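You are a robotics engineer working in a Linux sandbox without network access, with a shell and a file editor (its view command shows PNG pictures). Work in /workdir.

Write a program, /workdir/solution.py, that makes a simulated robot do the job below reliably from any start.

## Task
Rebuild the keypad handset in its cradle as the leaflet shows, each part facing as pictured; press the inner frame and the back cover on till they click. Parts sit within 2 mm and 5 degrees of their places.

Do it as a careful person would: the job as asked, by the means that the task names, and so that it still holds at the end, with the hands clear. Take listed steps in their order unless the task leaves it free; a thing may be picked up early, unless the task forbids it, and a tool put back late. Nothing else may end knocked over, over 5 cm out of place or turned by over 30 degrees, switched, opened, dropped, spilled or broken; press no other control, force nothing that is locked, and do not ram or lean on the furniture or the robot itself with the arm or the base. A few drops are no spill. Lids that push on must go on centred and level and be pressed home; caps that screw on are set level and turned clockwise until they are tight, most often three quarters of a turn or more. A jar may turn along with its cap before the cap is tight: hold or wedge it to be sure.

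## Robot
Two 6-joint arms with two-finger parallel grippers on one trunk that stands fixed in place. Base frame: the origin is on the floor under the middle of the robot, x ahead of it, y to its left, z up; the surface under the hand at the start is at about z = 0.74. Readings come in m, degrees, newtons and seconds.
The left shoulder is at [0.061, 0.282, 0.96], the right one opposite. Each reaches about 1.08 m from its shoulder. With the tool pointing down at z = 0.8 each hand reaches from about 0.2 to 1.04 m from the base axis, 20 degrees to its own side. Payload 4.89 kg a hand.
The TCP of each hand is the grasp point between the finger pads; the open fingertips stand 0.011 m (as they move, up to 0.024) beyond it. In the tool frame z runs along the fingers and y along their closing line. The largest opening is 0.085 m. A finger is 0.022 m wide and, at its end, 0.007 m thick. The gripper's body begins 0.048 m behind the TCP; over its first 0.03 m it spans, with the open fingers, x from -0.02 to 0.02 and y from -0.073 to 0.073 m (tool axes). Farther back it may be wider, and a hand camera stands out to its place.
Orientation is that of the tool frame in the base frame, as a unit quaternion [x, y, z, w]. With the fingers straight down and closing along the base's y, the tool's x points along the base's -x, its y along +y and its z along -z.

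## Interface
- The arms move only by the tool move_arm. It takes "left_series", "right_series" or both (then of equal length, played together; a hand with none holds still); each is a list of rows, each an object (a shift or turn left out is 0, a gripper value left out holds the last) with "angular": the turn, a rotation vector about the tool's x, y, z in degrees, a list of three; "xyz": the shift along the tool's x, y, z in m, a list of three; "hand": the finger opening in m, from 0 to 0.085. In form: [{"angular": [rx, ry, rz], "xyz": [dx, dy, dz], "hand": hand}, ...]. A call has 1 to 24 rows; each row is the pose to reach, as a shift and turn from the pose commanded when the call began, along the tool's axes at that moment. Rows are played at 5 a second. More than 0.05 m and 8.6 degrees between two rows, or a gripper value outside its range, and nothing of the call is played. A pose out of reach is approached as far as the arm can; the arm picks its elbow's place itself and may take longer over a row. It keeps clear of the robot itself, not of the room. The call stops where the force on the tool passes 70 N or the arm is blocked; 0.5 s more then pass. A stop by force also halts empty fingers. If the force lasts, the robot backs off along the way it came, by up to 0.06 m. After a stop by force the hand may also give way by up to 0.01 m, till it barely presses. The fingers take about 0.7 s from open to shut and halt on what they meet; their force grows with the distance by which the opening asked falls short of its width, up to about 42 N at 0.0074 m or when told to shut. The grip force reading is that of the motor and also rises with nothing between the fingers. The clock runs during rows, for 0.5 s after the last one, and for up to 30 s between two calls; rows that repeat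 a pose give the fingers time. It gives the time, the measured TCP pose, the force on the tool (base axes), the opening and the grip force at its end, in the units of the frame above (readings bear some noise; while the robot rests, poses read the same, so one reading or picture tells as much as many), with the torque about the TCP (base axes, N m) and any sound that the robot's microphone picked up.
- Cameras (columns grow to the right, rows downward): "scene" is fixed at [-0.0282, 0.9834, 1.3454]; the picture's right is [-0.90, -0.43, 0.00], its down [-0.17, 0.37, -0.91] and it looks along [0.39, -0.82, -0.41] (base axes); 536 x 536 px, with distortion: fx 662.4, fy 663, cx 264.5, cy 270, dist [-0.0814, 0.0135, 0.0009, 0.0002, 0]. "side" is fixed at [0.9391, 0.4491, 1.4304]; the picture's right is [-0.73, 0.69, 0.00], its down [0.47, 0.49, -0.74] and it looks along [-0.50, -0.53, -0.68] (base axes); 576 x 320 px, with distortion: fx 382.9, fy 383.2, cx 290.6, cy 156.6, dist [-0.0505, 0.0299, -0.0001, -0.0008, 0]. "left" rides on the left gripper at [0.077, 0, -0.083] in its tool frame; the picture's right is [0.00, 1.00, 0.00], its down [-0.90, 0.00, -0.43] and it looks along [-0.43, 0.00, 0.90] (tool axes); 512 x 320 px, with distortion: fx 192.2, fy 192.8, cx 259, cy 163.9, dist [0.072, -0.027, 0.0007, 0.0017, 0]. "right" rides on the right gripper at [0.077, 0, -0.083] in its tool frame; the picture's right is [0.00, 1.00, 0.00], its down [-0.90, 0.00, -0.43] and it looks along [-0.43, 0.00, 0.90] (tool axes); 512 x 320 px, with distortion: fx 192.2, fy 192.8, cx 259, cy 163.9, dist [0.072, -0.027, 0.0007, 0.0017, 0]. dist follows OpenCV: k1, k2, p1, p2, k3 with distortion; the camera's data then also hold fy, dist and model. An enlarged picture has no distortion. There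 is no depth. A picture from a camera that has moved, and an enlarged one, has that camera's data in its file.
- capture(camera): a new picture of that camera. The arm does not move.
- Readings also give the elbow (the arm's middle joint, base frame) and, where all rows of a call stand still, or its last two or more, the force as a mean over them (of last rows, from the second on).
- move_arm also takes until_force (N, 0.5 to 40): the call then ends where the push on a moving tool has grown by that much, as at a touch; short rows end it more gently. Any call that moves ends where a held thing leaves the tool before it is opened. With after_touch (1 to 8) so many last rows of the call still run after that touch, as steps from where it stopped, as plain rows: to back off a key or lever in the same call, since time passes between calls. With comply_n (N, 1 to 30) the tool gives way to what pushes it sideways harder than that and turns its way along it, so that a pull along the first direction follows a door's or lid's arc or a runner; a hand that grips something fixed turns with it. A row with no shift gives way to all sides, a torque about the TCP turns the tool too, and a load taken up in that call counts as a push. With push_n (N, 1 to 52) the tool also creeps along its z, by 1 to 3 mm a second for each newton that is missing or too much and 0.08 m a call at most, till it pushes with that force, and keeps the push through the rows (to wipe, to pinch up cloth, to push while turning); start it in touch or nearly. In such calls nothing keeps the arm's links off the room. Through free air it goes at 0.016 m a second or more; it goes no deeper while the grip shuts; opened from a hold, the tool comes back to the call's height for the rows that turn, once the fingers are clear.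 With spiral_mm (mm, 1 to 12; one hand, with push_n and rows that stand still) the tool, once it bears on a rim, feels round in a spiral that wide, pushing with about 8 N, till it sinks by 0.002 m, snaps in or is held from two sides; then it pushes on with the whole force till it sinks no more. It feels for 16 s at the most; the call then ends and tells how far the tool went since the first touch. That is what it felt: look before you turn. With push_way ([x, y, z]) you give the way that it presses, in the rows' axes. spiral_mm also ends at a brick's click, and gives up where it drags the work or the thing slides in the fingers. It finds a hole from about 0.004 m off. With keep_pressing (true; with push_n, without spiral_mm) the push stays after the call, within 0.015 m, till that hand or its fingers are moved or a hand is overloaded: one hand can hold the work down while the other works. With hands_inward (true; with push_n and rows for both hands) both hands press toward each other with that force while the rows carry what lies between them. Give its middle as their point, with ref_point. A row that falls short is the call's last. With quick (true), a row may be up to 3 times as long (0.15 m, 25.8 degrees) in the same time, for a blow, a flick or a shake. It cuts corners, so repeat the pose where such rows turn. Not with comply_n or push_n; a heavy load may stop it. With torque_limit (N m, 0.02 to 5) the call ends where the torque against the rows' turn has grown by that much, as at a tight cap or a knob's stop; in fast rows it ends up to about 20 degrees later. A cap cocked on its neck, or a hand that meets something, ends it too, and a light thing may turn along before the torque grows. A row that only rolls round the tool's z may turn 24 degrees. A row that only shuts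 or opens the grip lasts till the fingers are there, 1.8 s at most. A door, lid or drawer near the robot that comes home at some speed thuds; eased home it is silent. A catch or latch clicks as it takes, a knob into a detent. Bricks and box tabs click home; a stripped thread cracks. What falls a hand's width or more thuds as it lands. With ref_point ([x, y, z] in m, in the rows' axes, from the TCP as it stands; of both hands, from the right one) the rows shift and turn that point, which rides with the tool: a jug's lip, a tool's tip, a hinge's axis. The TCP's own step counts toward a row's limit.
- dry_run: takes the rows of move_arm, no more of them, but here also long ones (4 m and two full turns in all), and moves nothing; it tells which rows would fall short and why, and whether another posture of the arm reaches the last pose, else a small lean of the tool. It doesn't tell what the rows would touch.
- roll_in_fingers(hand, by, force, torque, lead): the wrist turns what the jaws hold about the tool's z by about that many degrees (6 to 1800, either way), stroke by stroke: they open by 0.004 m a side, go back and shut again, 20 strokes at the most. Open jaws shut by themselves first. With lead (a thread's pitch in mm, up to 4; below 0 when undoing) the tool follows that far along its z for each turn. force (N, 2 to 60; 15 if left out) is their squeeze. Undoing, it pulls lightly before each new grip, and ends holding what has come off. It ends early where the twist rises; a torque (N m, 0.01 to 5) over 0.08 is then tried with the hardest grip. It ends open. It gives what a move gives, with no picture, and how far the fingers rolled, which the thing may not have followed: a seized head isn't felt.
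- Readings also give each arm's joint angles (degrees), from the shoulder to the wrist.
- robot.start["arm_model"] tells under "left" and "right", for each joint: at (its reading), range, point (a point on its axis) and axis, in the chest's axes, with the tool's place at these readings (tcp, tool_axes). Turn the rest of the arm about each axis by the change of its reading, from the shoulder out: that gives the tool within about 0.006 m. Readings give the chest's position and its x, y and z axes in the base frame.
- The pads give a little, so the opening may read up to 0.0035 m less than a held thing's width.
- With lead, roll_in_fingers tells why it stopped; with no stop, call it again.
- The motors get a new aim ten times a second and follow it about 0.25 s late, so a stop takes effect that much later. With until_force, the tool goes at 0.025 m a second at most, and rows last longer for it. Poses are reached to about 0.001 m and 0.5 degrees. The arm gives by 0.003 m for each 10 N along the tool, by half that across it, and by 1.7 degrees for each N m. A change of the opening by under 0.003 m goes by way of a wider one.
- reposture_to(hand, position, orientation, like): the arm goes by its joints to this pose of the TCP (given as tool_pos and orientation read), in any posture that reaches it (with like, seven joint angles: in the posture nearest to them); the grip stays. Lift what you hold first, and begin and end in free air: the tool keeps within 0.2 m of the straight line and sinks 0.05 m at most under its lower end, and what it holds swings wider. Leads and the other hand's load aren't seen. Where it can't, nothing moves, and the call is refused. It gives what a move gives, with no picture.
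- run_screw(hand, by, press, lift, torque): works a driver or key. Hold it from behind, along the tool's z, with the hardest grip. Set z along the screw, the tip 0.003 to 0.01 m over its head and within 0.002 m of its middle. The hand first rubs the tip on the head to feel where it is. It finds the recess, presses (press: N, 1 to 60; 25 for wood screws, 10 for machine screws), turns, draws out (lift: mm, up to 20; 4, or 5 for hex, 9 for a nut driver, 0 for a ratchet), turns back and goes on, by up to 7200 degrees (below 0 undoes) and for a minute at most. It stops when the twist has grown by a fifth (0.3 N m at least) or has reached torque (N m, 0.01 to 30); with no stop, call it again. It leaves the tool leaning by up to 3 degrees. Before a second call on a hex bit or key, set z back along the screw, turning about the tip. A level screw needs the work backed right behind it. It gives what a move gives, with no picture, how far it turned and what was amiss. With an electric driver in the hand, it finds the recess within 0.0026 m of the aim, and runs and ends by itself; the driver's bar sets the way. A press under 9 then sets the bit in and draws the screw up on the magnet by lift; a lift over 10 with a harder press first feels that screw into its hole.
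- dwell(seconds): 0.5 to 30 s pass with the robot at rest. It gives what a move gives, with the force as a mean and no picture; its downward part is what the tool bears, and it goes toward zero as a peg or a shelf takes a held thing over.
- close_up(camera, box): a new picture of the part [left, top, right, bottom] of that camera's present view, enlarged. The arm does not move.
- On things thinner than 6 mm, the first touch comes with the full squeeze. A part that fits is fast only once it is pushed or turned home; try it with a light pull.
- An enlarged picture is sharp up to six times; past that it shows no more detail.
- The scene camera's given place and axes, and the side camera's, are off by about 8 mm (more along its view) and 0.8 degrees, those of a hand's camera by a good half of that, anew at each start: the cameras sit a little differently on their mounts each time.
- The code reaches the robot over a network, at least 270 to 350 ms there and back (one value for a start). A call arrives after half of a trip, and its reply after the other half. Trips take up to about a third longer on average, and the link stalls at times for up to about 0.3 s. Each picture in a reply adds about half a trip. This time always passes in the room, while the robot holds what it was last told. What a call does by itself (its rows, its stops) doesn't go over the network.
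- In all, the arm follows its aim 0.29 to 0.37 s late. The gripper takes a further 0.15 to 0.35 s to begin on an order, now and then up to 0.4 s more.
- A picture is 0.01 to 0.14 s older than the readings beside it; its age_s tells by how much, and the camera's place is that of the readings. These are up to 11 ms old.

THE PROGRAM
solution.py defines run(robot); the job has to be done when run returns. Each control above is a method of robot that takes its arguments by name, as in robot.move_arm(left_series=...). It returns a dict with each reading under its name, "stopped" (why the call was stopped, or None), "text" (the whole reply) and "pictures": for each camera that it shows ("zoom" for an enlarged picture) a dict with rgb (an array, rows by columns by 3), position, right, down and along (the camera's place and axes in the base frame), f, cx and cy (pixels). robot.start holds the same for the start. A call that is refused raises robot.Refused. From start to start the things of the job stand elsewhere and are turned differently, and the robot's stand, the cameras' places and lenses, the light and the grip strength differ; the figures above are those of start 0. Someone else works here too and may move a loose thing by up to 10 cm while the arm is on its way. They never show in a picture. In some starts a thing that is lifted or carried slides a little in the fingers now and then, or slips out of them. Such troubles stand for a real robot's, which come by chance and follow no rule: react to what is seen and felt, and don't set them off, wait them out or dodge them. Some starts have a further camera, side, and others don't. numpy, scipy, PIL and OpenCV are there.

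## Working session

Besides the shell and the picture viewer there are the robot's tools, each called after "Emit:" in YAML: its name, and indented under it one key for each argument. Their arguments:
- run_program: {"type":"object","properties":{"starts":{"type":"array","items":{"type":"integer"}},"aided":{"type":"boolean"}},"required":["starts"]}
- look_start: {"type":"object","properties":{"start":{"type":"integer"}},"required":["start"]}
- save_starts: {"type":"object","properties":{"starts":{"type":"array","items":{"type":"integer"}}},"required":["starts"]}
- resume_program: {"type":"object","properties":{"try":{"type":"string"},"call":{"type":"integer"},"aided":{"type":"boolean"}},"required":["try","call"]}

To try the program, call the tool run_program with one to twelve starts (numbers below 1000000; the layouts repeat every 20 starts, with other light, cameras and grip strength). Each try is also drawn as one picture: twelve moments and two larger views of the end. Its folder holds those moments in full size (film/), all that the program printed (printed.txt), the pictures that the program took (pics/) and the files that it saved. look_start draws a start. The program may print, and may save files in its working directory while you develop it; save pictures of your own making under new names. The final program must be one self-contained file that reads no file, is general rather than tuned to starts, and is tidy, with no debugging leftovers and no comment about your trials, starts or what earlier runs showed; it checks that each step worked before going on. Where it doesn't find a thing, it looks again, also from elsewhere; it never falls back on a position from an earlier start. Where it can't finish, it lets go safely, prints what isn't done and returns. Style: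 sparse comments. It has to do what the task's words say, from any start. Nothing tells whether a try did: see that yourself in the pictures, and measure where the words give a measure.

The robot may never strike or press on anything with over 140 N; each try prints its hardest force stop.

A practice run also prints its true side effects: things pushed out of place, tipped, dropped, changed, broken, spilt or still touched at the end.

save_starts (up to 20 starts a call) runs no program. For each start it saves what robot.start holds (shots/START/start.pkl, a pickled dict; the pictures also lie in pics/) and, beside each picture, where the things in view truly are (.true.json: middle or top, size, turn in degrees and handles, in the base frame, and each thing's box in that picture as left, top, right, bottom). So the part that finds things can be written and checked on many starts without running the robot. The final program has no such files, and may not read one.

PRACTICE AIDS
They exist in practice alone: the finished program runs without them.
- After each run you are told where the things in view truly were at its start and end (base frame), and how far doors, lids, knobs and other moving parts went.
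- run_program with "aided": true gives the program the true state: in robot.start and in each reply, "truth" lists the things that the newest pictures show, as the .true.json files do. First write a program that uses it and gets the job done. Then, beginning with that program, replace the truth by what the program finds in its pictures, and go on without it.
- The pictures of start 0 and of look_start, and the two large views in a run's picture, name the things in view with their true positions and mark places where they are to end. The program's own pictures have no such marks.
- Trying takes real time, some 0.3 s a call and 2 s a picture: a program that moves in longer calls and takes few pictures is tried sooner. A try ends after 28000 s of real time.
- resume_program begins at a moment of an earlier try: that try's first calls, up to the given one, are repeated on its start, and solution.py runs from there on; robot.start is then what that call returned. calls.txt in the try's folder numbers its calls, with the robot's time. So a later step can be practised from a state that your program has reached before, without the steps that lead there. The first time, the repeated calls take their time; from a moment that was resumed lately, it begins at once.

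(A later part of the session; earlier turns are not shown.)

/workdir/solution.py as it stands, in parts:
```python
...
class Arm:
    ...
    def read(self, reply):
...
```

Emit:
run_program:
  starts: [130,131,132,133,134,135,136,137,138,139,141,142]

```text
start 130: the program ran to its end; ended at 751 s after 454 calls; force stops 0; side effects: none; picture: runs/042_start130/film.png
truly, at the start (base frame, m): white keypad middle [0.463, 0.145, 0.756], turned -90.0 degrees; silver display middle [0.563, 0.145, 0.756], turned -90.0 degrees; small black earpiece middle [0.588, 0.215, 0.756], turned -90.0 degrees; green main board middle [0.513, 0.295, 0.756], turned -90.0 degrees; square phone camera middle [0.513, 0.215, 0.758], turned -90.0 degrees; round vibration motor middle [0.438, 0.215, 0.757], turned -90.0 degrees; gold loudspeaker middle [0.593, -0.12, 0.757], turned -90.0 degrees; orange sim card middle [0.528, -0.12, 0.755], turned -90.0 degrees; yellow battery middle [0.443, -0.12, 0.758], turned -90.0 degrees; grey inner frame middle [0.513, -0.045, 0.759], turned -90.0 degrees; blue back cover middle [0.631, -0.201, 0.755], turned -1.0 degrees; blue front shell middle [0.513, 0.05, 0.767], turned -90.0 degrees; aluminium cradle middle [0.513, 0.05, 0.757], turned -90.0 degrees; green work board middle [0.513, 0.05, 0.747], turned -90.0 degrees; keypad phone leaflet middle [0.811, 0.006, 0.873], turned -93.0 degrees; yellow spares carton middle [1.017, -0.422, 0.815], turned -86.0 degrees
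truly, at the end (base frame, m): white keypad middle [0.487, 0.051, 0.765], turned -90.0 degrees; silver display middle [0.533, 0.05, 0.765], turned -90.0 degrees; small black earpiece middle [0.562, 0.051, 0.765], turned -90.0 degrees; green main board middle [0.513, 0.05, 0.768], turned -90.0 degrees; square phone camera middle [0.561, 0.051, 0.772], turned -90.0 degrees; round vibration motor middle [0.546, 0.05, 0.77], turned -90.0 degrees; gold loudspeaker middle [0.471, 0.051, 0.772], turned -89.0 degrees; orange sim card middle [0.509, 0.05, 0.77], turned -89.0 degrees; yellow battery middle [0.509, 0.051, 0.774], turned -90.0 degrees; grey inner frame middle [0.513, 0.051, 0.772], turned -90.0 degrees; blue back cover middle [0.513, 0.051, 0.771], turned -90.0 degrees
earpiece: fitted
display: fitted
keypad: fitted
main board: fitted
vibration motor: fitted
camera: fitted
inner frame: fitted with a click
loudspeaker: fitted
SIM card: fitted
battery: fitted
back cover: fitted with a click

start 131: the program ran to its end; ended at 758 s after 454 calls; force stops 0; side effects: none; picture: runs/042_start131/film.png
truly, at the start (base frame, m): white keypad middle [0.363, 0.095, 0.756], turned -90.0 degrees; silver display middle [0.463, 0.095, 0.756], turned -90.0 degrees; small black earpiece middle [0.488, 0.165, 0.756], turned -90.0 degrees; green main board middle [0.413, 0.245, 0.756], turned -90.0 degrees; square phone camera middle [0.413, 0.165, 0.758], turned -90.0 degrees; round vibration motor middle [0.338, 0.165, 0.757], turned -90.0 degrees; gold loudspeaker middle [0.493, -0.17, 0.757], turned -90.0 degrees; orange sim card middle [0.428, -0.17, 0.755], turned -90.0 degrees; yellow battery middle [0.343, -0.17, 0.758], turned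 -90.0 degrees; grey inner frame middle [0.413, -0.095, 0.759], turned -90.0 degrees; blue back cover middle [0.507, -0.272, 0.755], turned 146.0 degrees; keypad phone leaflet middle [0.703, 0.046, 0.873], turned -93.0 degrees; yellow spares carton middle [0.917, -0.472, 0.815], turned -86.0 degrees; white spares carton middle [0.92, -0.465, 0.785], turned -93.0 degrees; teal spares carton middle [0.918, -0.47, 0.755], turned -88.0 degrees; blue front shell middle [0.413, 0.0, 0.767], turned -90.0 degrees
truly, at the end (base frame, m): white keypad middle [0.387, 0.001, 0.765], turned -90.0 degrees; silver display middle [0.433, 0.001, 0.765], turned -89.0 degrees; small black earpiece middle [0.461, 0.001, 0.765], turned -90.0 degrees; green main board middle [0.413, 0.0, 0.768], turned -90.0 degrees; square phone camera middle [0.461, 0.0, 0.772], turned -90.0 degrees; gold loudspeaker middle [0.371, 0.0, 0.772], turned -89.0 degrees; orange sim card middle [0.409, 0.001, 0.77], turned -90.0 degrees; yellow battery middle [0.409, 0.0, 0.774], turned -89.0 degrees; grey inner frame middle [0.413, 0.001, 0.772], turned -90.0 degrees; blue back cover middle [0.413, 0.001, 0.771], turned -90.0 degrees; keypad phone leaflet middle [0.703, 0.046, 0.873], turned -93.0 degrees
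earpiece: fitted
display: fitted
keypad: fitted
main board: fitted
vibration motor: fitted
camera: fitted
inner frame: fitted with a click
loudspeaker: fitted
SIM card: fitted
battery: fitted
back cover: fitted with a click

start 132: the program ran to its end; ended at 804 s after 468 calls; force stops 0; side effects: none; picture: runs/042_start132/film.png
truly, at the start (base frame, m): white keypad middle [0.363, 0.145, 0.756], turned -90.0 degrees; silver display middle [0.463, 0.145, 0.756], turned -90.0 degrees; small black earpiece middle [0.488, 0.215, 0.756], turned -90.0 degrees; green main board middle [0.413, 0.295, 0.756], turned -90.0 degrees; square phone camera middle [0.413, 0.215, 0.758], turned -90.0 degrees; round vibration motor middle [0.338, 0.215, 0.757], turned -90.0 degrees; gold loudspeaker middle [0.493, -0.12, 0.757], turned -90.0 degrees; orange sim card middle [0.428, -0.12, 0.755], turned -90.0 degrees; yellow battery middle [0.343, -0.12, 0.758], turned -90.0 degrees; grey inner frame middle [0.413, -0.045, 0.759], turned -90.0 degrees; blue back cover middle [0.401, -0.283, 0.753], turned 53.0 degrees; keypad phone leaflet middle [0.7, 0.051, 0.873], turned -87.0 degrees; blue front shell middle [0.413, 0.05, 0.767], turned -90.0 degrees; aluminium cradle middle [0.413, 0.05, 0.757], turned -90.0 degrees; green work board middle [0.413, 0.05, 0.747], turned -90.0 degrees
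truly, at the end (base frame, m): white keypad middle [0.388, 0.051, 0.765], turned -90.0 degrees; silver display middle [0.433, 0.051, 0.765], turned -90.0 degrees; small black earpiece middle [0.462, 0.051, 0.765], turned -89.0 degrees; green main board middle [0.414, 0.051, 0.768], turned -90.0 degrees; square phone camera middle [0.461, 0.051, 0.772], turned -90.0 degrees; round vibration motor middle [0.446, 0.051, 0.77], turned -90.0 degrees; gold loudspeaker middle [0.371, 0.051, 0.772], turned -90.0 degrees; orange sim card middle [0.409, 0.051, 0.77], turned -90.0 degrees; yellow battery middle [0.409, 0.051, 0.774], turned -90.0 degrees; grey inner frame middle [0.414, 0.051, 0.772], turned -90.0 degrees; blue back cover middle [0.414, 0.051, 0.771], turned -90.0 degrees
earpiece: fitted
display: fitted
keypad: fitted
main board: fitted
vibration motor: fitted
camera: fitted
inner frame: fitted with a click
loudspeaker: fitted
SIM card: fitted
battery: fitted
back cover: fitted with a click

start 133: the program ran to its end; ended at 850 s after 466 calls; force stops 0; side effects: none; picture: runs/042_start133/film.png
truly, at the start (base frame, m): white keypad middle [0.363, 0.145, 0.756], turned -90.0 degrees; silver display middle [0.463, 0.145, 0.756], turned -90.0 degrees; small black earpiece middle [0.488, 0.215, 0.756], turned -90.0 degrees; green main board middle [0.413, 0.295, 0.756], turned -90.0 degrees; square phone camera middle [0.413, 0.215, 0.758], turned -90.0 degrees; round vibration motor middle [0.338, 0.215, 0.757], turned -90.0 degrees; gold loudspeaker middle [0.493, -0.12, 0.757], turned -90.0 degrees; orange sim card middle [0.428, -0.12, 0.755], turned -90.0 degrees; yellow battery middle [0.343, -0.12, 0.758], turned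 -90.0 degrees; grey inner frame middle [0.413, -0.045, 0.759], turned -90.0 degrees; blue back cover middle [0.393, -0.265, 0.755], turned -161.0 degrees; keypad phone leaflet middle [0.707, 0.07, 0.873], turned -82.0 degrees; yellow spares carton middle [0.917, -0.422, 0.815], turned -86.0 degrees; blue front shell middle [0.413, 0.05, 0.767], turned -90.0 degrees; aluminium cradle middle [0.413, 0.05, 0.757], turned -90.0 degrees; white spares carton middle [0.92, -0.415, 0.785], turned -93.0 degrees
truly, at the end (base frame, m): white keypad middle [0.388, 0.051, 0.765], turned -90.0 degrees; silver display middle [0.433, 0.051, 0.765], turned -90.0 degrees; small black earpiece middle [0.462, 0.051, 0.765], turned -90.0 degrees; green main board middle [0.414, 0.051, 0.768], turned -90.0 degrees; square phone camera middle [0.461, 0.05, 0.772], turned -90.0 degrees; round vibration motor middle [0.447, 0.051, 0.77], turned -91.0 degrees; gold loudspeaker middle [0.37, 0.05, 0.772], turned -90.0 degrees; orange sim card middle [0.409, 0.051, 0.77], turned -91.0 degrees; yellow battery middle [0.409, 0.05, 0.774], turned -90.0 degrees; grey inner frame middle [0.413, 0.05, 0.772], turned -90.0 degrees; blue back cover middle [0.413, 0.05, 0.771], turned -90.0 degrees
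earpiece: fitted
display: fitted
keypad: fitted
main board: fitted
vibration motor: fitted
camera: fitted
inner frame: fitted with a click
loudspeaker: fitted
SIM card: fitted
battery: fitted
back cover: it slipped out of the fingers
back cover: fitted with a click

start 134: the program ran to its end; ended at 852 s after 472 calls; force stops 0; side effects: none; picture: runs/042_start134/film.png
truly, at the start (base frame, m): white keypad middle [0.363, 0.145, 0.756], turned -90.0 degrees; silver display middle [0.463, 0.145, 0.756], turned -90.0 degrees; small black earpiece middle [0.488, 0.215, 0.756], turned -90.0 degrees; green main board middle [0.413, 0.295, 0.756], turned -90.0 degrees; square phone camera middle [0.413, 0.215, 0.758], turned -90.0 degrees; round vibration motor middle [0.338, 0.215, 0.757], turned -90.0 degrees; gold loudspeaker middle [0.493, -0.12, 0.757], turned -90.0 degrees; orange sim card middle [0.428, -0.12, 0.755], turned -90.0 degrees; yellow battery middle [0.343, -0.12, 0.758], turned -90.0 degrees; grey inner frame middle [0.413, -0.045, 0.759], turned -90.0 degrees; blue back cover middle [0.433, -0.228, 0.755], turned 87.0 degrees; keypad phone leaflet middle [0.697, 0.037, 0.873], turned -83.0 degrees; blue front shell middle [0.413, 0.05, 0.767], turned -90.0 degrees; aluminium cradle middle [0.413, 0.05, 0.757], turned -90.0 degrees; green work board middle [0.413, 0.05, 0.747], turned -90.0 degrees
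truly, at the end (base frame, m): white keypad middle [0.387, 0.05, 0.765], turned -90.0 degrees; silver display middle [0.433, 0.051, 0.765], turned -90.0 degrees; small black earpiece middle [0.462, 0.051, 0.765], turned -90.0 degrees; green main board middle [0.414, 0.05, 0.768], turned -90.0 degrees; square phone camera middle [0.461, 0.05, 0.772], turned -90.0 degrees; gold loudspeaker middle [0.371, 0.05, 0.772], turned -90.0 degrees; orange sim card middle [0.409, 0.05, 0.77], turned -91.0 degrees; yellow battery middle [0.409, 0.05, 0.774], turned -90.0 degrees; grey inner frame middle [0.414, 0.05, 0.772], turned -90.0 degrees; blue back cover middle [0.414, 0.05, 0.771], turned -90.0 degrees
earpiece: fitted
display: fitted
keypad: fitted
main board: fitted
vibration motor: fitted
camera: fitted
inner frame: fitted with a click
loudspeaker: fitted
SIM card: fitted
battery: fitted
back cover: it slipped out of the fingers
back cover: fitted with a click

start 135: the program ran to its end; ended at 761 s after 445 calls; force stops 0; side effects: none; picture: runs/042_start135/film.png
truly, at the start (base frame, m): white keypad middle [0.363, 0.145, 0.756], turned -90.0 degrees; silver display middle [0.463, 0.145, 0.756], turned -90.0 degrees; small black earpiece middle [0.488, 0.215, 0.756], turned -90.0 degrees; green main board middle [0.413, 0.295, 0.756], turned -90.0 degrees; square phone camera middle [0.413, 0.215, 0.758], turned -90.0 degrees; round vibration motor middle [0.338, 0.215, 0.757], turned -90.0 degrees; gold loudspeaker middle [0.493, -0.12, 0.757], turned -90.0 degrees; orange sim card middle [0.428, -0.12, 0.755], turned -90.0 degrees; yellow battery middle [0.343, -0.12, 0.758], turned -90.0 degrees; grey inner frame middle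 [0.413, -0.045, 0.759], turned -90.0 degrees; blue back cover middle [0.375, -0.228, 0.755], turned 91.0 degrees; keypad phone leaflet middle [0.711, 0.059, 0.873], turned -86.0 degrees; blue front shell middle [0.413, 0.05, 0.767], turned -90.0 degrees; aluminium cradle middle [0.413, 0.05, 0.757], turned -90.0 degrees; green work board middle [0.413, 0.05, 0.747], turned -90.0 degrees
truly, at the end (base frame, m): white keypad middle [0.388, 0.05, 0.765], turned -90.0 degrees; silver display middle [0.433, 0.05, 0.765], turned -91.0 degrees; small black earpiece middle [0.461, 0.051, 0.765], turned -90.0 degrees; green main board middle [0.413, 0.051, 0.768], turned -90.0 degrees; square phone camera middle [0.461, 0.051, 0.772], turned -91.0 degrees; round vibration motor middle [0.447, 0.05, 0.77], turned -91.0 degrees; gold loudspeaker middle [0.37, 0.05, 0.772], turned -91.0 degrees; orange sim card middle [0.409, 0.05, 0.77], turned -90.0 degrees; yellow battery middle [0.409, 0.05, 0.774], turned -90.0 degrees; grey inner frame middle [0.413, 0.05, 0.772], turned -90.0 degrees; blue back cover middle [0.413, 0.05, 0.771], turned -90.0 degrees
earpiece: fitted
display: fitted
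keypad: fitted
main board: fitted
vibration motor: fitted
camera: fitted
inner frame: fitted with a click
loudspeaker: fitted
SIM card: fitted
battery: fitted
back cover: fitted with a click

start 136: the program ran to its end; ended at 761 s after 441 calls; force stops 0; side effects: none; picture: runs/042_start136/film.png
truly, at the start (base frame, m): white keypad middle [0.363, 0.145, 0.756], turned -90.0 degrees; silver display middle [0.463, 0.145, 0.756], turned -90.0 degrees; small black earpiece middle [0.488, 0.215, 0.756], turned -90.0 degrees; green main board middle [0.413, 0.295, 0.756], turned -90.0 degrees; square phone camera middle [0.413, 0.215, 0.758], turned -90.0 degrees; round vibration motor middle [0.338, 0.215, 0.757], turned -90.0 degrees; gold loudspeaker middle [0.493, -0.12, 0.757], turned -90.0 degrees; orange sim card middle [0.428, -0.12, 0.755], turned -90.0 degrees; yellow battery middle [0.343, -0.12, 0.758], turned -90.0 degrees; grey inner frame middle [0.413, -0.045, 0.759], turned -90.0 degrees; blue back cover middle [0.453, -0.221, 0.755], turned -83.0 degrees; keypad phone leaflet middle [0.677, 0.012, 0.873], turned -92.0 degrees; blue front shell middle [0.413, 0.05, 0.767], turned -90.0 degrees; aluminium cradle middle [0.413, 0.05, 0.757], turned -90.0 degrees; green work board middle [0.413, 0.05, 0.747], turned -90.0 degrees
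truly, at the end (base frame, m): white keypad middle [0.387, 0.05, 0.765], turned -90.0 degrees; silver display middle [0.433, 0.05, 0.765], turned -90.0 degrees; small black earpiece middle [0.462, 0.05, 0.765], turned -91.0 degrees; green main board middle [0.414, 0.05, 0.768], turned -90.0 degrees; square phone camera middle [0.461, 0.05, 0.772], turned -90.0 degrees; gold loudspeaker middle [0.37, 0.05, 0.772], turned -90.0 degrees; orange sim card middle [0.409, 0.05, 0.77], turned -91.0 degrees; yellow battery middle [0.409, 0.05, 0.774], turned -90.0 degrees; grey inner frame middle [0.414, 0.05, 0.772], turned -90.0 degrees; blue back cover middle [0.414, 0.05, 0.771], turned -90.0 degrees; keypad phone leaflet middle [0.677, 0.012, 0.873], turned -92.0 degrees
earpiece: fitted
display: fitted
keypad: fitted
main board: fitted
vibration motor: fitted
camera: fitted
inner frame: fitted with a click
loudspeaker: fitted
SIM card: fitted
battery: fitted
back cover: fitted with a click

start 137: the program ran to its end; ended at 742 s after 440 calls; force stops 0; side effects: none; picture: runs/042_start137/film.png
truly, at the start (base frame, m): white keypad middle [0.413, 0.145, 0.756], turned -90.0 degrees; silver display middle [0.513, 0.145, 0.756], turned -90.0 degrees; small black earpiece middle [0.538, 0.215, 0.756], turned -90.0 degrees; green main board middle [0.463, 0.295, 0.756], turned -90.0 degrees; square phone camera middle [0.463, 0.215, 0.758], turned -90.0 degrees; round vibration motor middle [0.388, 0.215, 0.757], turned -90.0 degrees; gold loudspeaker middle [0.543, -0.12, 0.757], turned -90.0 degrees; orange sim card middle [0.478, -0.12, 0.755], turned -90.0 degrees; yellow battery middle [0.393, -0.12, 0.758], turned -90.0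 degrees; grey inner frame middle [0.463, -0.045, 0.759], turned -90.0 degrees; blue back cover middle [0.42, -0.242, 0.755], turned -53.0 degrees; blue front shell middle [0.463, 0.05, 0.767], turned -90.0 degrees; aluminium cradle middle [0.463, 0.05, 0.757], turned -90.0 degrees; green work board middle [0.463, 0.05, 0.747], turned -90.0 degrees; keypad phone leaflet middle [0.739, -0.026, 0.873], turned -94.0 degrees
truly, at the end (base frame, m): white keypad middle [0.438, 0.051, 0.765], turned -90.0 degrees; silver display middle [0.483, 0.051, 0.765], turned -90.0 degrees; small black earpiece middle [0.512, 0.051, 0.765], turned -90.0 degrees; green main board middle [0.464, 0.051, 0.768], turned -90.0 degrees; square phone camera middle [0.511, 0.051, 0.772], turned -90.0 degrees; round vibration motor middle [0.497, 0.05, 0.77], turned -88.0 degrees; gold loudspeaker middle [0.421, 0.051, 0.772], turned -90.0 degrees; orange sim card middle [0.459, 0.051, 0.77], turned -90.0 degrees; yellow battery middle [0.459, 0.051, 0.774], turned -90.0 degrees; grey inner frame middle [0.464, 0.051, 0.772], turned -90.0 degrees; blue back cover middle [0.464, 0.051, 0.771], turned -90.0 degrees
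earpiece: fitted
display: fitted
keypad: fitted
main board: fitted
vibration motor: fitted
camera: fitted
inner frame: fitted with a click
loudspeaker: fitted
SIM card: fitted
battery: fitted
back cover: fitted with a click

start 138: the program ran to its end; ended at 735 s after 447 calls; force stops 0; side effects: none; picture: runs/042_start138/film.png
truly, at the start (base frame, m): white keypad middle [0.413, 0.145, 0.756], turned -90.0 degrees; silver display middle [0.513, 0.145, 0.756], turned -90.0 degrees; small black earpiece middle [0.538, 0.215, 0.756], turned -90.0 degrees; green main board middle [0.463, 0.295, 0.756], turned -90.0 degrees; square phone camera middle [0.463, 0.215, 0.758], turned -90.0 degrees; round vibration motor middle [0.388, 0.215, 0.757], turned -90.0 degrees; gold loudspeaker middle [0.543, -0.12, 0.757], turned -90.0 degrees; orange sim card middle [0.478, -0.12, 0.755], turned -90.0 degrees; yellow battery middle [0.393, -0.12, 0.758], turned -90.0 degrees; grey inner frame middle [0.463, -0.045, 0.759], turned -90.0 degrees; blue back cover middle [0.394, -0.23, 0.755], turned -5.0 degrees; keypad phone leaflet middle [0.769, 0.013, 0.873], turned -80.0 degrees; blue front shell middle [0.463, 0.05, 0.767], turned -90.0 degrees; aluminium cradle middle [0.463, 0.05, 0.757], turned -90.0 degrees; green work board middle [0.463, 0.05, 0.747], turned -90.0 degrees
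truly, at the end (base frame, m): silver display middle [0.483, 0.05, 0.765], turned -90.0 degrees; small black earpiece middle [0.512, 0.05, 0.765], turned -90.0 degrees; green main board middle [0.464, 0.05, 0.768], turned -90.0 degrees; square phone camera middle [0.511, 0.05, 0.772], turned -92.0 degrees; orange sim card middle [0.458, 0.051, 0.77], turned -90.0 degrees; yellow battery middle [0.459, 0.05, 0.774], turned -90.0 degrees; grey inner frame middle [0.463, 0.05, 0.772], turned -90.0 degrees; blue back cover middle [0.463, 0.05, 0.771], turned -90.0 degrees
earpiece: fitted
display: fitted
keypad: fitted
main board: fitted
vibration motor: fitted
camera: fitted
inner frame: fitted with a click
loudspeaker: fitted
SIM card: fitted
battery: fitted
back cover: fitted with a click

start 139: the program ran to its end; ended at 788 s after 446 calls; force stops 0; side effects: none; picture: runs/042_start139/film.png
truly, at the start (base frame, m): white keypad middle [0.363, 0.145, 0.756], turned -90.0 degrees; silver display middle [0.463, 0.145, 0.756], turned -90.0 degrees; small black earpiece middle [0.488, 0.215, 0.756], turned -90.0 degrees; green main board middle [0.413, 0.295, 0.756], turned -90.0 degrees; square phone camera middle [0.413, 0.215, 0.758], turned -90.0 degrees; round vibration motor middle [0.338, 0.215, 0.757], turned -90.0 degrees; gold loudspeaker middle [0.493, -0.12, 0.757], turned -90.0 degrees; orange sim card middle [0.428, -0.12, 0.755], turned -90.0 degrees; yellow battery middle [0.343, -0.12, 0.758], turned -90.0 degrees; grey inner frame middle [0.413, -0.045, 0.759], turned -90.0 degrees; blue back cover middle [0.446, -0.206, 0.755], turned 37.0 degrees; keypad phone leaflet middle [0.713, 0.036, 0.873], turned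 -95.0 degrees; blue front shell middle [0.413, 0.05, 0.767], turned -90.0 degrees; aluminium cradle middle [0.413, 0.05, 0.757], turned -90.0 degrees; green work board middle [0.413, 0.05, 0.747], turned -90.0 degrees
truly, at the end (base frame, m): white keypad middle [0.387, 0.051, 0.765], turned -90.0 degrees; silver display middle [0.433, 0.05, 0.765], turned -90.0 degrees; small black earpiece middle [0.462, 0.05, 0.765], turned -89.0 degrees; green main board middle [0.414, 0.05, 0.768], turned -90.0 degrees; square phone camera middle [0.461, 0.049, 0.772], turned -90.0 degrees; round vibration motor middle [0.446, 0.05, 0.77], turned -90.0 degrees; gold loudspeaker middle [0.37, 0.05, 0.772], turned -90.0 degrees; orange sim card middle [0.409, 0.05, 0.77], turned -89.0 degrees; yellow battery middle [0.409, 0.05, 0.774], turned -90.0 degrees; grey inner frame middle [0.414, 0.05, 0.772], turned -90.0 degrees; blue back cover middle [0.414, 0.05, 0.771], turned -90.0 degrees
earpiece: fitted
display: fitted
keypad: fitted
main board: fitted
vibration motor: fitted
camera: fitted
inner frame: fitted with a click
loudspeaker: fitted
SIM card: fitted
battery: fitted
back cover: fitted with a click

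start 141: the program ran to its end; ended at 818 s after 450 calls; force stops 0; side effects: none; picture: runs/042_start141/film.png
truly, at the start (base frame, m): white keypad middle [0.363, 0.145, 0.756], turned -90.0 degrees; silver display middle [0.463, 0.145, 0.756], turned -90.0 degrees; small black earpiece middle [0.488, 0.215, 0.756], turned -90.0 degrees; green main board middle [0.413, 0.295, 0.756], turned -90.0 degrees; square phone camera middle [0.413, 0.215, 0.758], turned -90.0 degrees; round vibration motor middle [0.338, 0.215, 0.757], turned -90.0 degrees; gold loudspeaker middle [0.493, -0.12, 0.757], turned -90.0 degrees; orange sim card middle [0.428, -0.12, 0.755], turned -90.0 degrees; yellow battery middle [0.343, -0.12, 0.758], turned -90.0 degrees; grey inner frame middle [0.413, -0.045, 0.759], turned -90.0 degrees; blue back cover middle [0.399, -0.234, 0.755], turned 8.0 degrees; keypad phone leaflet middle [0.706, -0.022, 0.873], turned -103.0 degrees; blue front shell middle [0.413, 0.05, 0.767], turned -90.0 degrees; aluminium cradle middle [0.413, 0.05, 0.757], turned -90.0 degrees; green work board middle [0.413, 0.05, 0.747], turned -90.0 degrees
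truly, at the end (base frame, m): white keypad middle [0.387, 0.05, 0.765], turned -90.0 degrees; silver display middle [0.433, 0.05, 0.765], turned -90.0 degrees; small black earpiece middle [0.462, 0.05, 0.765], turned -90.0 degrees; green main board middle [0.414, 0.05, 0.768], turned -90.0 degrees; square phone camera middle [0.461, 0.05, 0.772], turned -91.0 degrees; yellow battery middle [0.409, 0.051, 0.774], turned -90.0 degrees; grey inner frame middle [0.414, 0.05, 0.772], turned -90.0 degrees; blue back cover middle [0.414, 0.05, 0.771], turned -90.0 degrees; keypad phone leaflet middle [0.706, -0.022, 0.873], turned -103.0 degrees
earpiece: fitted
display: fitted
keypad: fitted
main board: fitted
vibration motor: fitted
camera: fitted
inner frame: fitted with a click
loudspeaker: fitted
SIM card: fitted
battery: fitted
back cover: fitted with a click

start 142: the program ran to its end; ended at 850 s after 474 calls; force stops 0; side effects: none; picture: runs/042_start142/film.png
truly, at the start (base frame, m): white keypad middle [0.363, 0.045, 0.756], turned -90.0 degrees; silver display middle [0.463, 0.045, 0.756], turned -90.0 degrees; small black earpiece middle [0.488, 0.115, 0.756], turned -90.0 degrees; green main board middle [0.413, 0.195, 0.756], turned -90.0 degrees; square phone camera middle [0.413, 0.115, 0.758], turned -90.0 degrees; round vibration motor middle [0.338, 0.115, 0.757], turned -90.0 degrees; gold loudspeaker middle [0.493, -0.22, 0.757], turned -90.0 degrees; orange sim card middle [0.428, -0.22, 0.755], turned -90.0 degrees; yellow battery middle [0.343, -0.22, 0.758], turned -90.0 degrees; grey inner frame middle [0.413, -0.145, 0.759], turned -90.0 degrees; blue back cover middle [0.345, -0.334, 0.755], turned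 -4.0 degrees; keypad phone leaflet middle [0.717, -0.092, 0.873], turned -89.0 degrees; blue front shell middle [0.413, -0.05, 0.767], turned -90.0 degrees; aluminium cradle middle [0.413, -0.05, 0.757], turned -90.0 degrees; green work board middle [0.413, -0.05, 0.747], turned -90.0 degrees; yellow spares carton middle [0.917, -0.522, 0.815], turned -86.0 degrees
truly, at the end (base frame, m): white keypad middle [0.388, -0.05, 0.765], turned -90.0 degrees; silver display middle [0.433, -0.05, 0.765], turned -90.0 degrees; small black earpiece middle [0.462, -0.05, 0.765], turned -90.0 degrees; green main board middle [0.414, -0.05, 0.768], turned -90.0 degrees; square phone camera middle [0.461, -0.051, 0.772], turned -90.0 degrees; gold loudspeaker middle [0.37, -0.05, 0.772], turned -90.0 degrees; orange sim card middle [0.409, -0.05, 0.77], turned -90.0 degrees; yellow battery middle [0.409, -0.05, 0.774], turned -90.0 degrees; grey inner frame middle [0.414, -0.05, 0.772], turned -90.0 degrees; blue back cover middle [0.414, -0.05, 0.771], turned -90.0 degrees
earpiece: fitted
display: fitted
keypad: fitted
main board: fitted
vibration motor: fitted
camera: fitted
inner frame: fitted with a click
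loudspeaker: fitted
SIM card: fitted
battery: fitted
back cover: it slipped out of the fingers
back cover: fitted with a click
```

```bash
cd /workdir && ls runs/042_start142 runs/042_start142/film | head -40; ls runs/042_start142/pics | wc -l; cat runs/042_start142/printed.txt | head -20
```

```text
runs/042_start142:
calls.txt
film
film.png
pics
printed.txt
solution.py

runs/042_start142/film:
00_0s.png
01_45s.png
02_72s.png
03_117s.png
04_148s.png
05_209s.png
06_259s.png
07_358s.png
08_444s.png
09_610s.png
10_716s.png
11_850s.png
264
earpiece: fitted
display: fitted
keypad: fitted
main board: fitted
vibration motor: fitted
camera: fitted
inner frame: fitted with a click
loudspeaker: fitted
SIM card: fitted
battery: fitted
back cover: it slipped out of the fingers
back cover: fitted with a click
```

View /workdir/runs/042_start142/film.png

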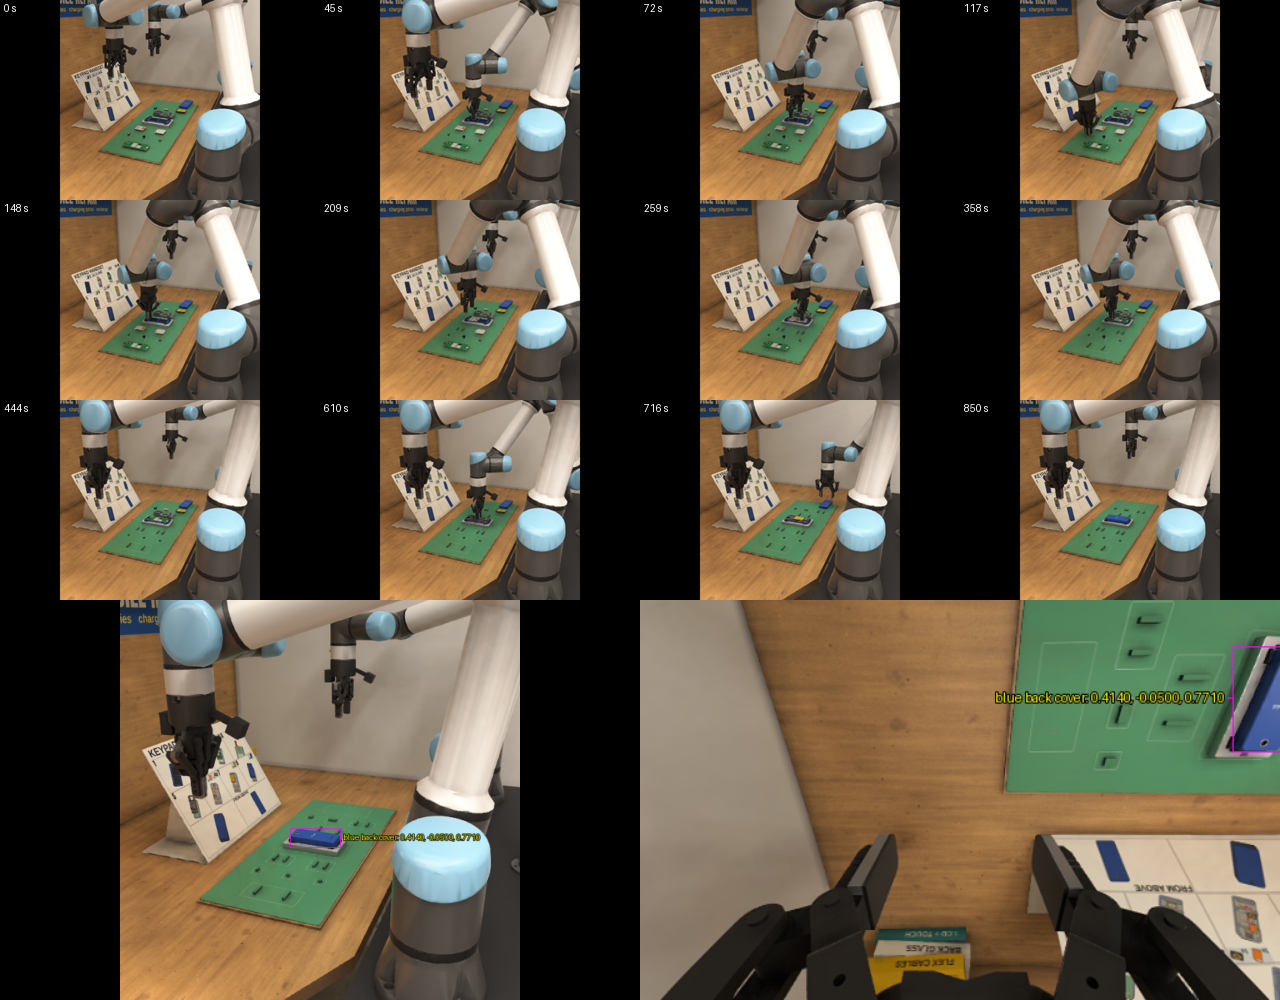

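```bash
cd /workdir && cat > /tmp/lint.py <<'E'
import ast,re,collections
src=open('/workdir/solution.py').read(); tree=ast.parse(src)
for fn in [n for n in ast.walk(tree) if isinstance(n,ast.FunctionDef)]:
    st={n.id for n in ast.walk(fn) if isinstance(n,ast.Name) and isinstance(n.ctx,ast.Store)}|{a.arg for a in fn.args.args}
    ld={n.id for n in ast.walk(fn) if isinstance(n,ast.Name) and isinstance(n.ctx,ast.Load)}
    un=st-ld-{'_','self'}
    if un: print('unused in',fn.name,un)
words=collections.Counter(re.findall(r'[A-Za-z_]\w*',src))
for n in ast.walk(tree):
    if isinstance(n,(ast.FunctionDef,ast.ClassDef)) and words[n.name]<2: print('never used',n.name)
for n in tree.body:
    if isinstance(n,ast.Assign):
        for t in ast.walk(n.targets[0]):
            if isinstance(t,ast.Name) and words[t.id]<2: print('const unused',t.id)
sa={n.attr for n in ast.walk(tree) if isinstance(n,ast.Attribute) and isinstance(n.ctx,ast.Store)}
la={n.attr for n in ast.walk(tree) if isinstance(n,ast.Attribute) and isinstance(n.ctx,ast.Load)}
print('attrs never read',sa-la)
E
python3 /tmp/lint.py; grep -n "#" solution.py | cut -c1-150; grep -n "open(\|print(\|import " solution.py; grep -n "def locate" -A26 solution.py
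```

```text
never used __mul__
never used __call__
attrs never read set()
11:# ---------------------------------------------------------------- geometry
54:# ---------------------------------------------------------------- the parts
55:# A part's frame has x toward the handset's top, y to the left, and z up from its underside.
159:# Its black body does not show between the fingers or in its socket.
182:# A fit may catch on the wrong row of keys, contacts or holes, so it starts from several places.
188:# ---------------------------------------------------------------- seeing
277:    # The rays of two views may pass each other by up to 1 mm.
388:# ---------------------------------------------------------------- the arms
389:# A hand's frame lies at its TCP, with z up and x ahead when the fingers point down and close along y.
492:            # The joints move in steps, so a short move is made by way of a longer one, with a slight lean.
542:        # The readings differ from the camera's given place by a fixed shift and by one that turns with the hand.
558:# ---------------------------------------------------------------- the job
561:MAT_TOP, STAND_TOP = -13.9, -6.9  # from the front shell's underside
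645:        # The fingers may cast a deep shadow on it.
707:    # ------------------------------------------------------------ getting ready
816:    # ------------------------------------------------------------ finding things
901:    # ------------------------------------------------------------ fitting a part
935:            # A firm pinch on a narrow edge would squeeze the part out.
993:                # The fingers find no room lower down, so the part falls the last few millimetres.
2:from copy import copy
4:import cv2
5:import numpy as np
6:from scipy.ndimage import gaussian_filter1d
7:from scipy.optimize import least_squares, minimize
8:from scipy.spatial.transform import Rotation
1120:                print(f'{step.part.name}: {miss}')
1124:                print(f'{step.part.name}: fitted' + ' with a click' * clicked)
1148:            print(f'Stopped: {trouble}. Not fitted: {missing or "nothing"}.')
851:    def locate(self, step):
852-        """Looks for the part where it left the hand, if it has, and then all over the table."""
853-        part, sign, aside = step.part, self.arms[step.side].sign, 25 * self.searches
854-        rest = self.shell.p[2] + (MAT_TOP if part is COVER else STAND_TOP)
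855-        areas = [] if self.lost is None else [(self.lost, np.array([60, 80]))]
856-        areas += [(self.middle + (x - aside, y * sign + aside), np.array([120, 170]))
857-                  for x, y in ((0, 210), (0, 20), (0, 400), (-160, 200), (0, -210), (-160, -200), (0, -400))]
858-        for (x, y), half in areas:
859-            self.use('left' if y - self.middle[1] + 100 * sign > 0 else 'right')
860-            try:
861-                view = self.survey(x, y, half + (20, 40))
862-                found = match(part, view, pose(x, y, rest + part.face), half, count=3)
863-                for guess in (guess for alike, guess in found if alike > 0.2):
864-                    views = [self.inspect(part, guess, ahead) for ahead in (45, 0)]
865-                    place = find(part, [guess, guess * pose(rz=180)][:1 + (part.period == 360)], views, 12)
866-                    if place is not None:
867-                        return self.rested(step, place, views)
868-            except Miss:
869-                continue
870-        self.searches += 1
871-        raise (Miss if self.searches < SEARCHES else Trouble)(f'the {part.name} was not found')
872-
873-    def rested(self, step, place, views):
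874-        """The pose made level, if the part lies flat on a stand or on the mat."""
875-        part = step.part
876-        if part.period < 360:
877-            place = place * pose(rz=wrap(place.yaw, part.period or 0.01) - place.yaw)
```

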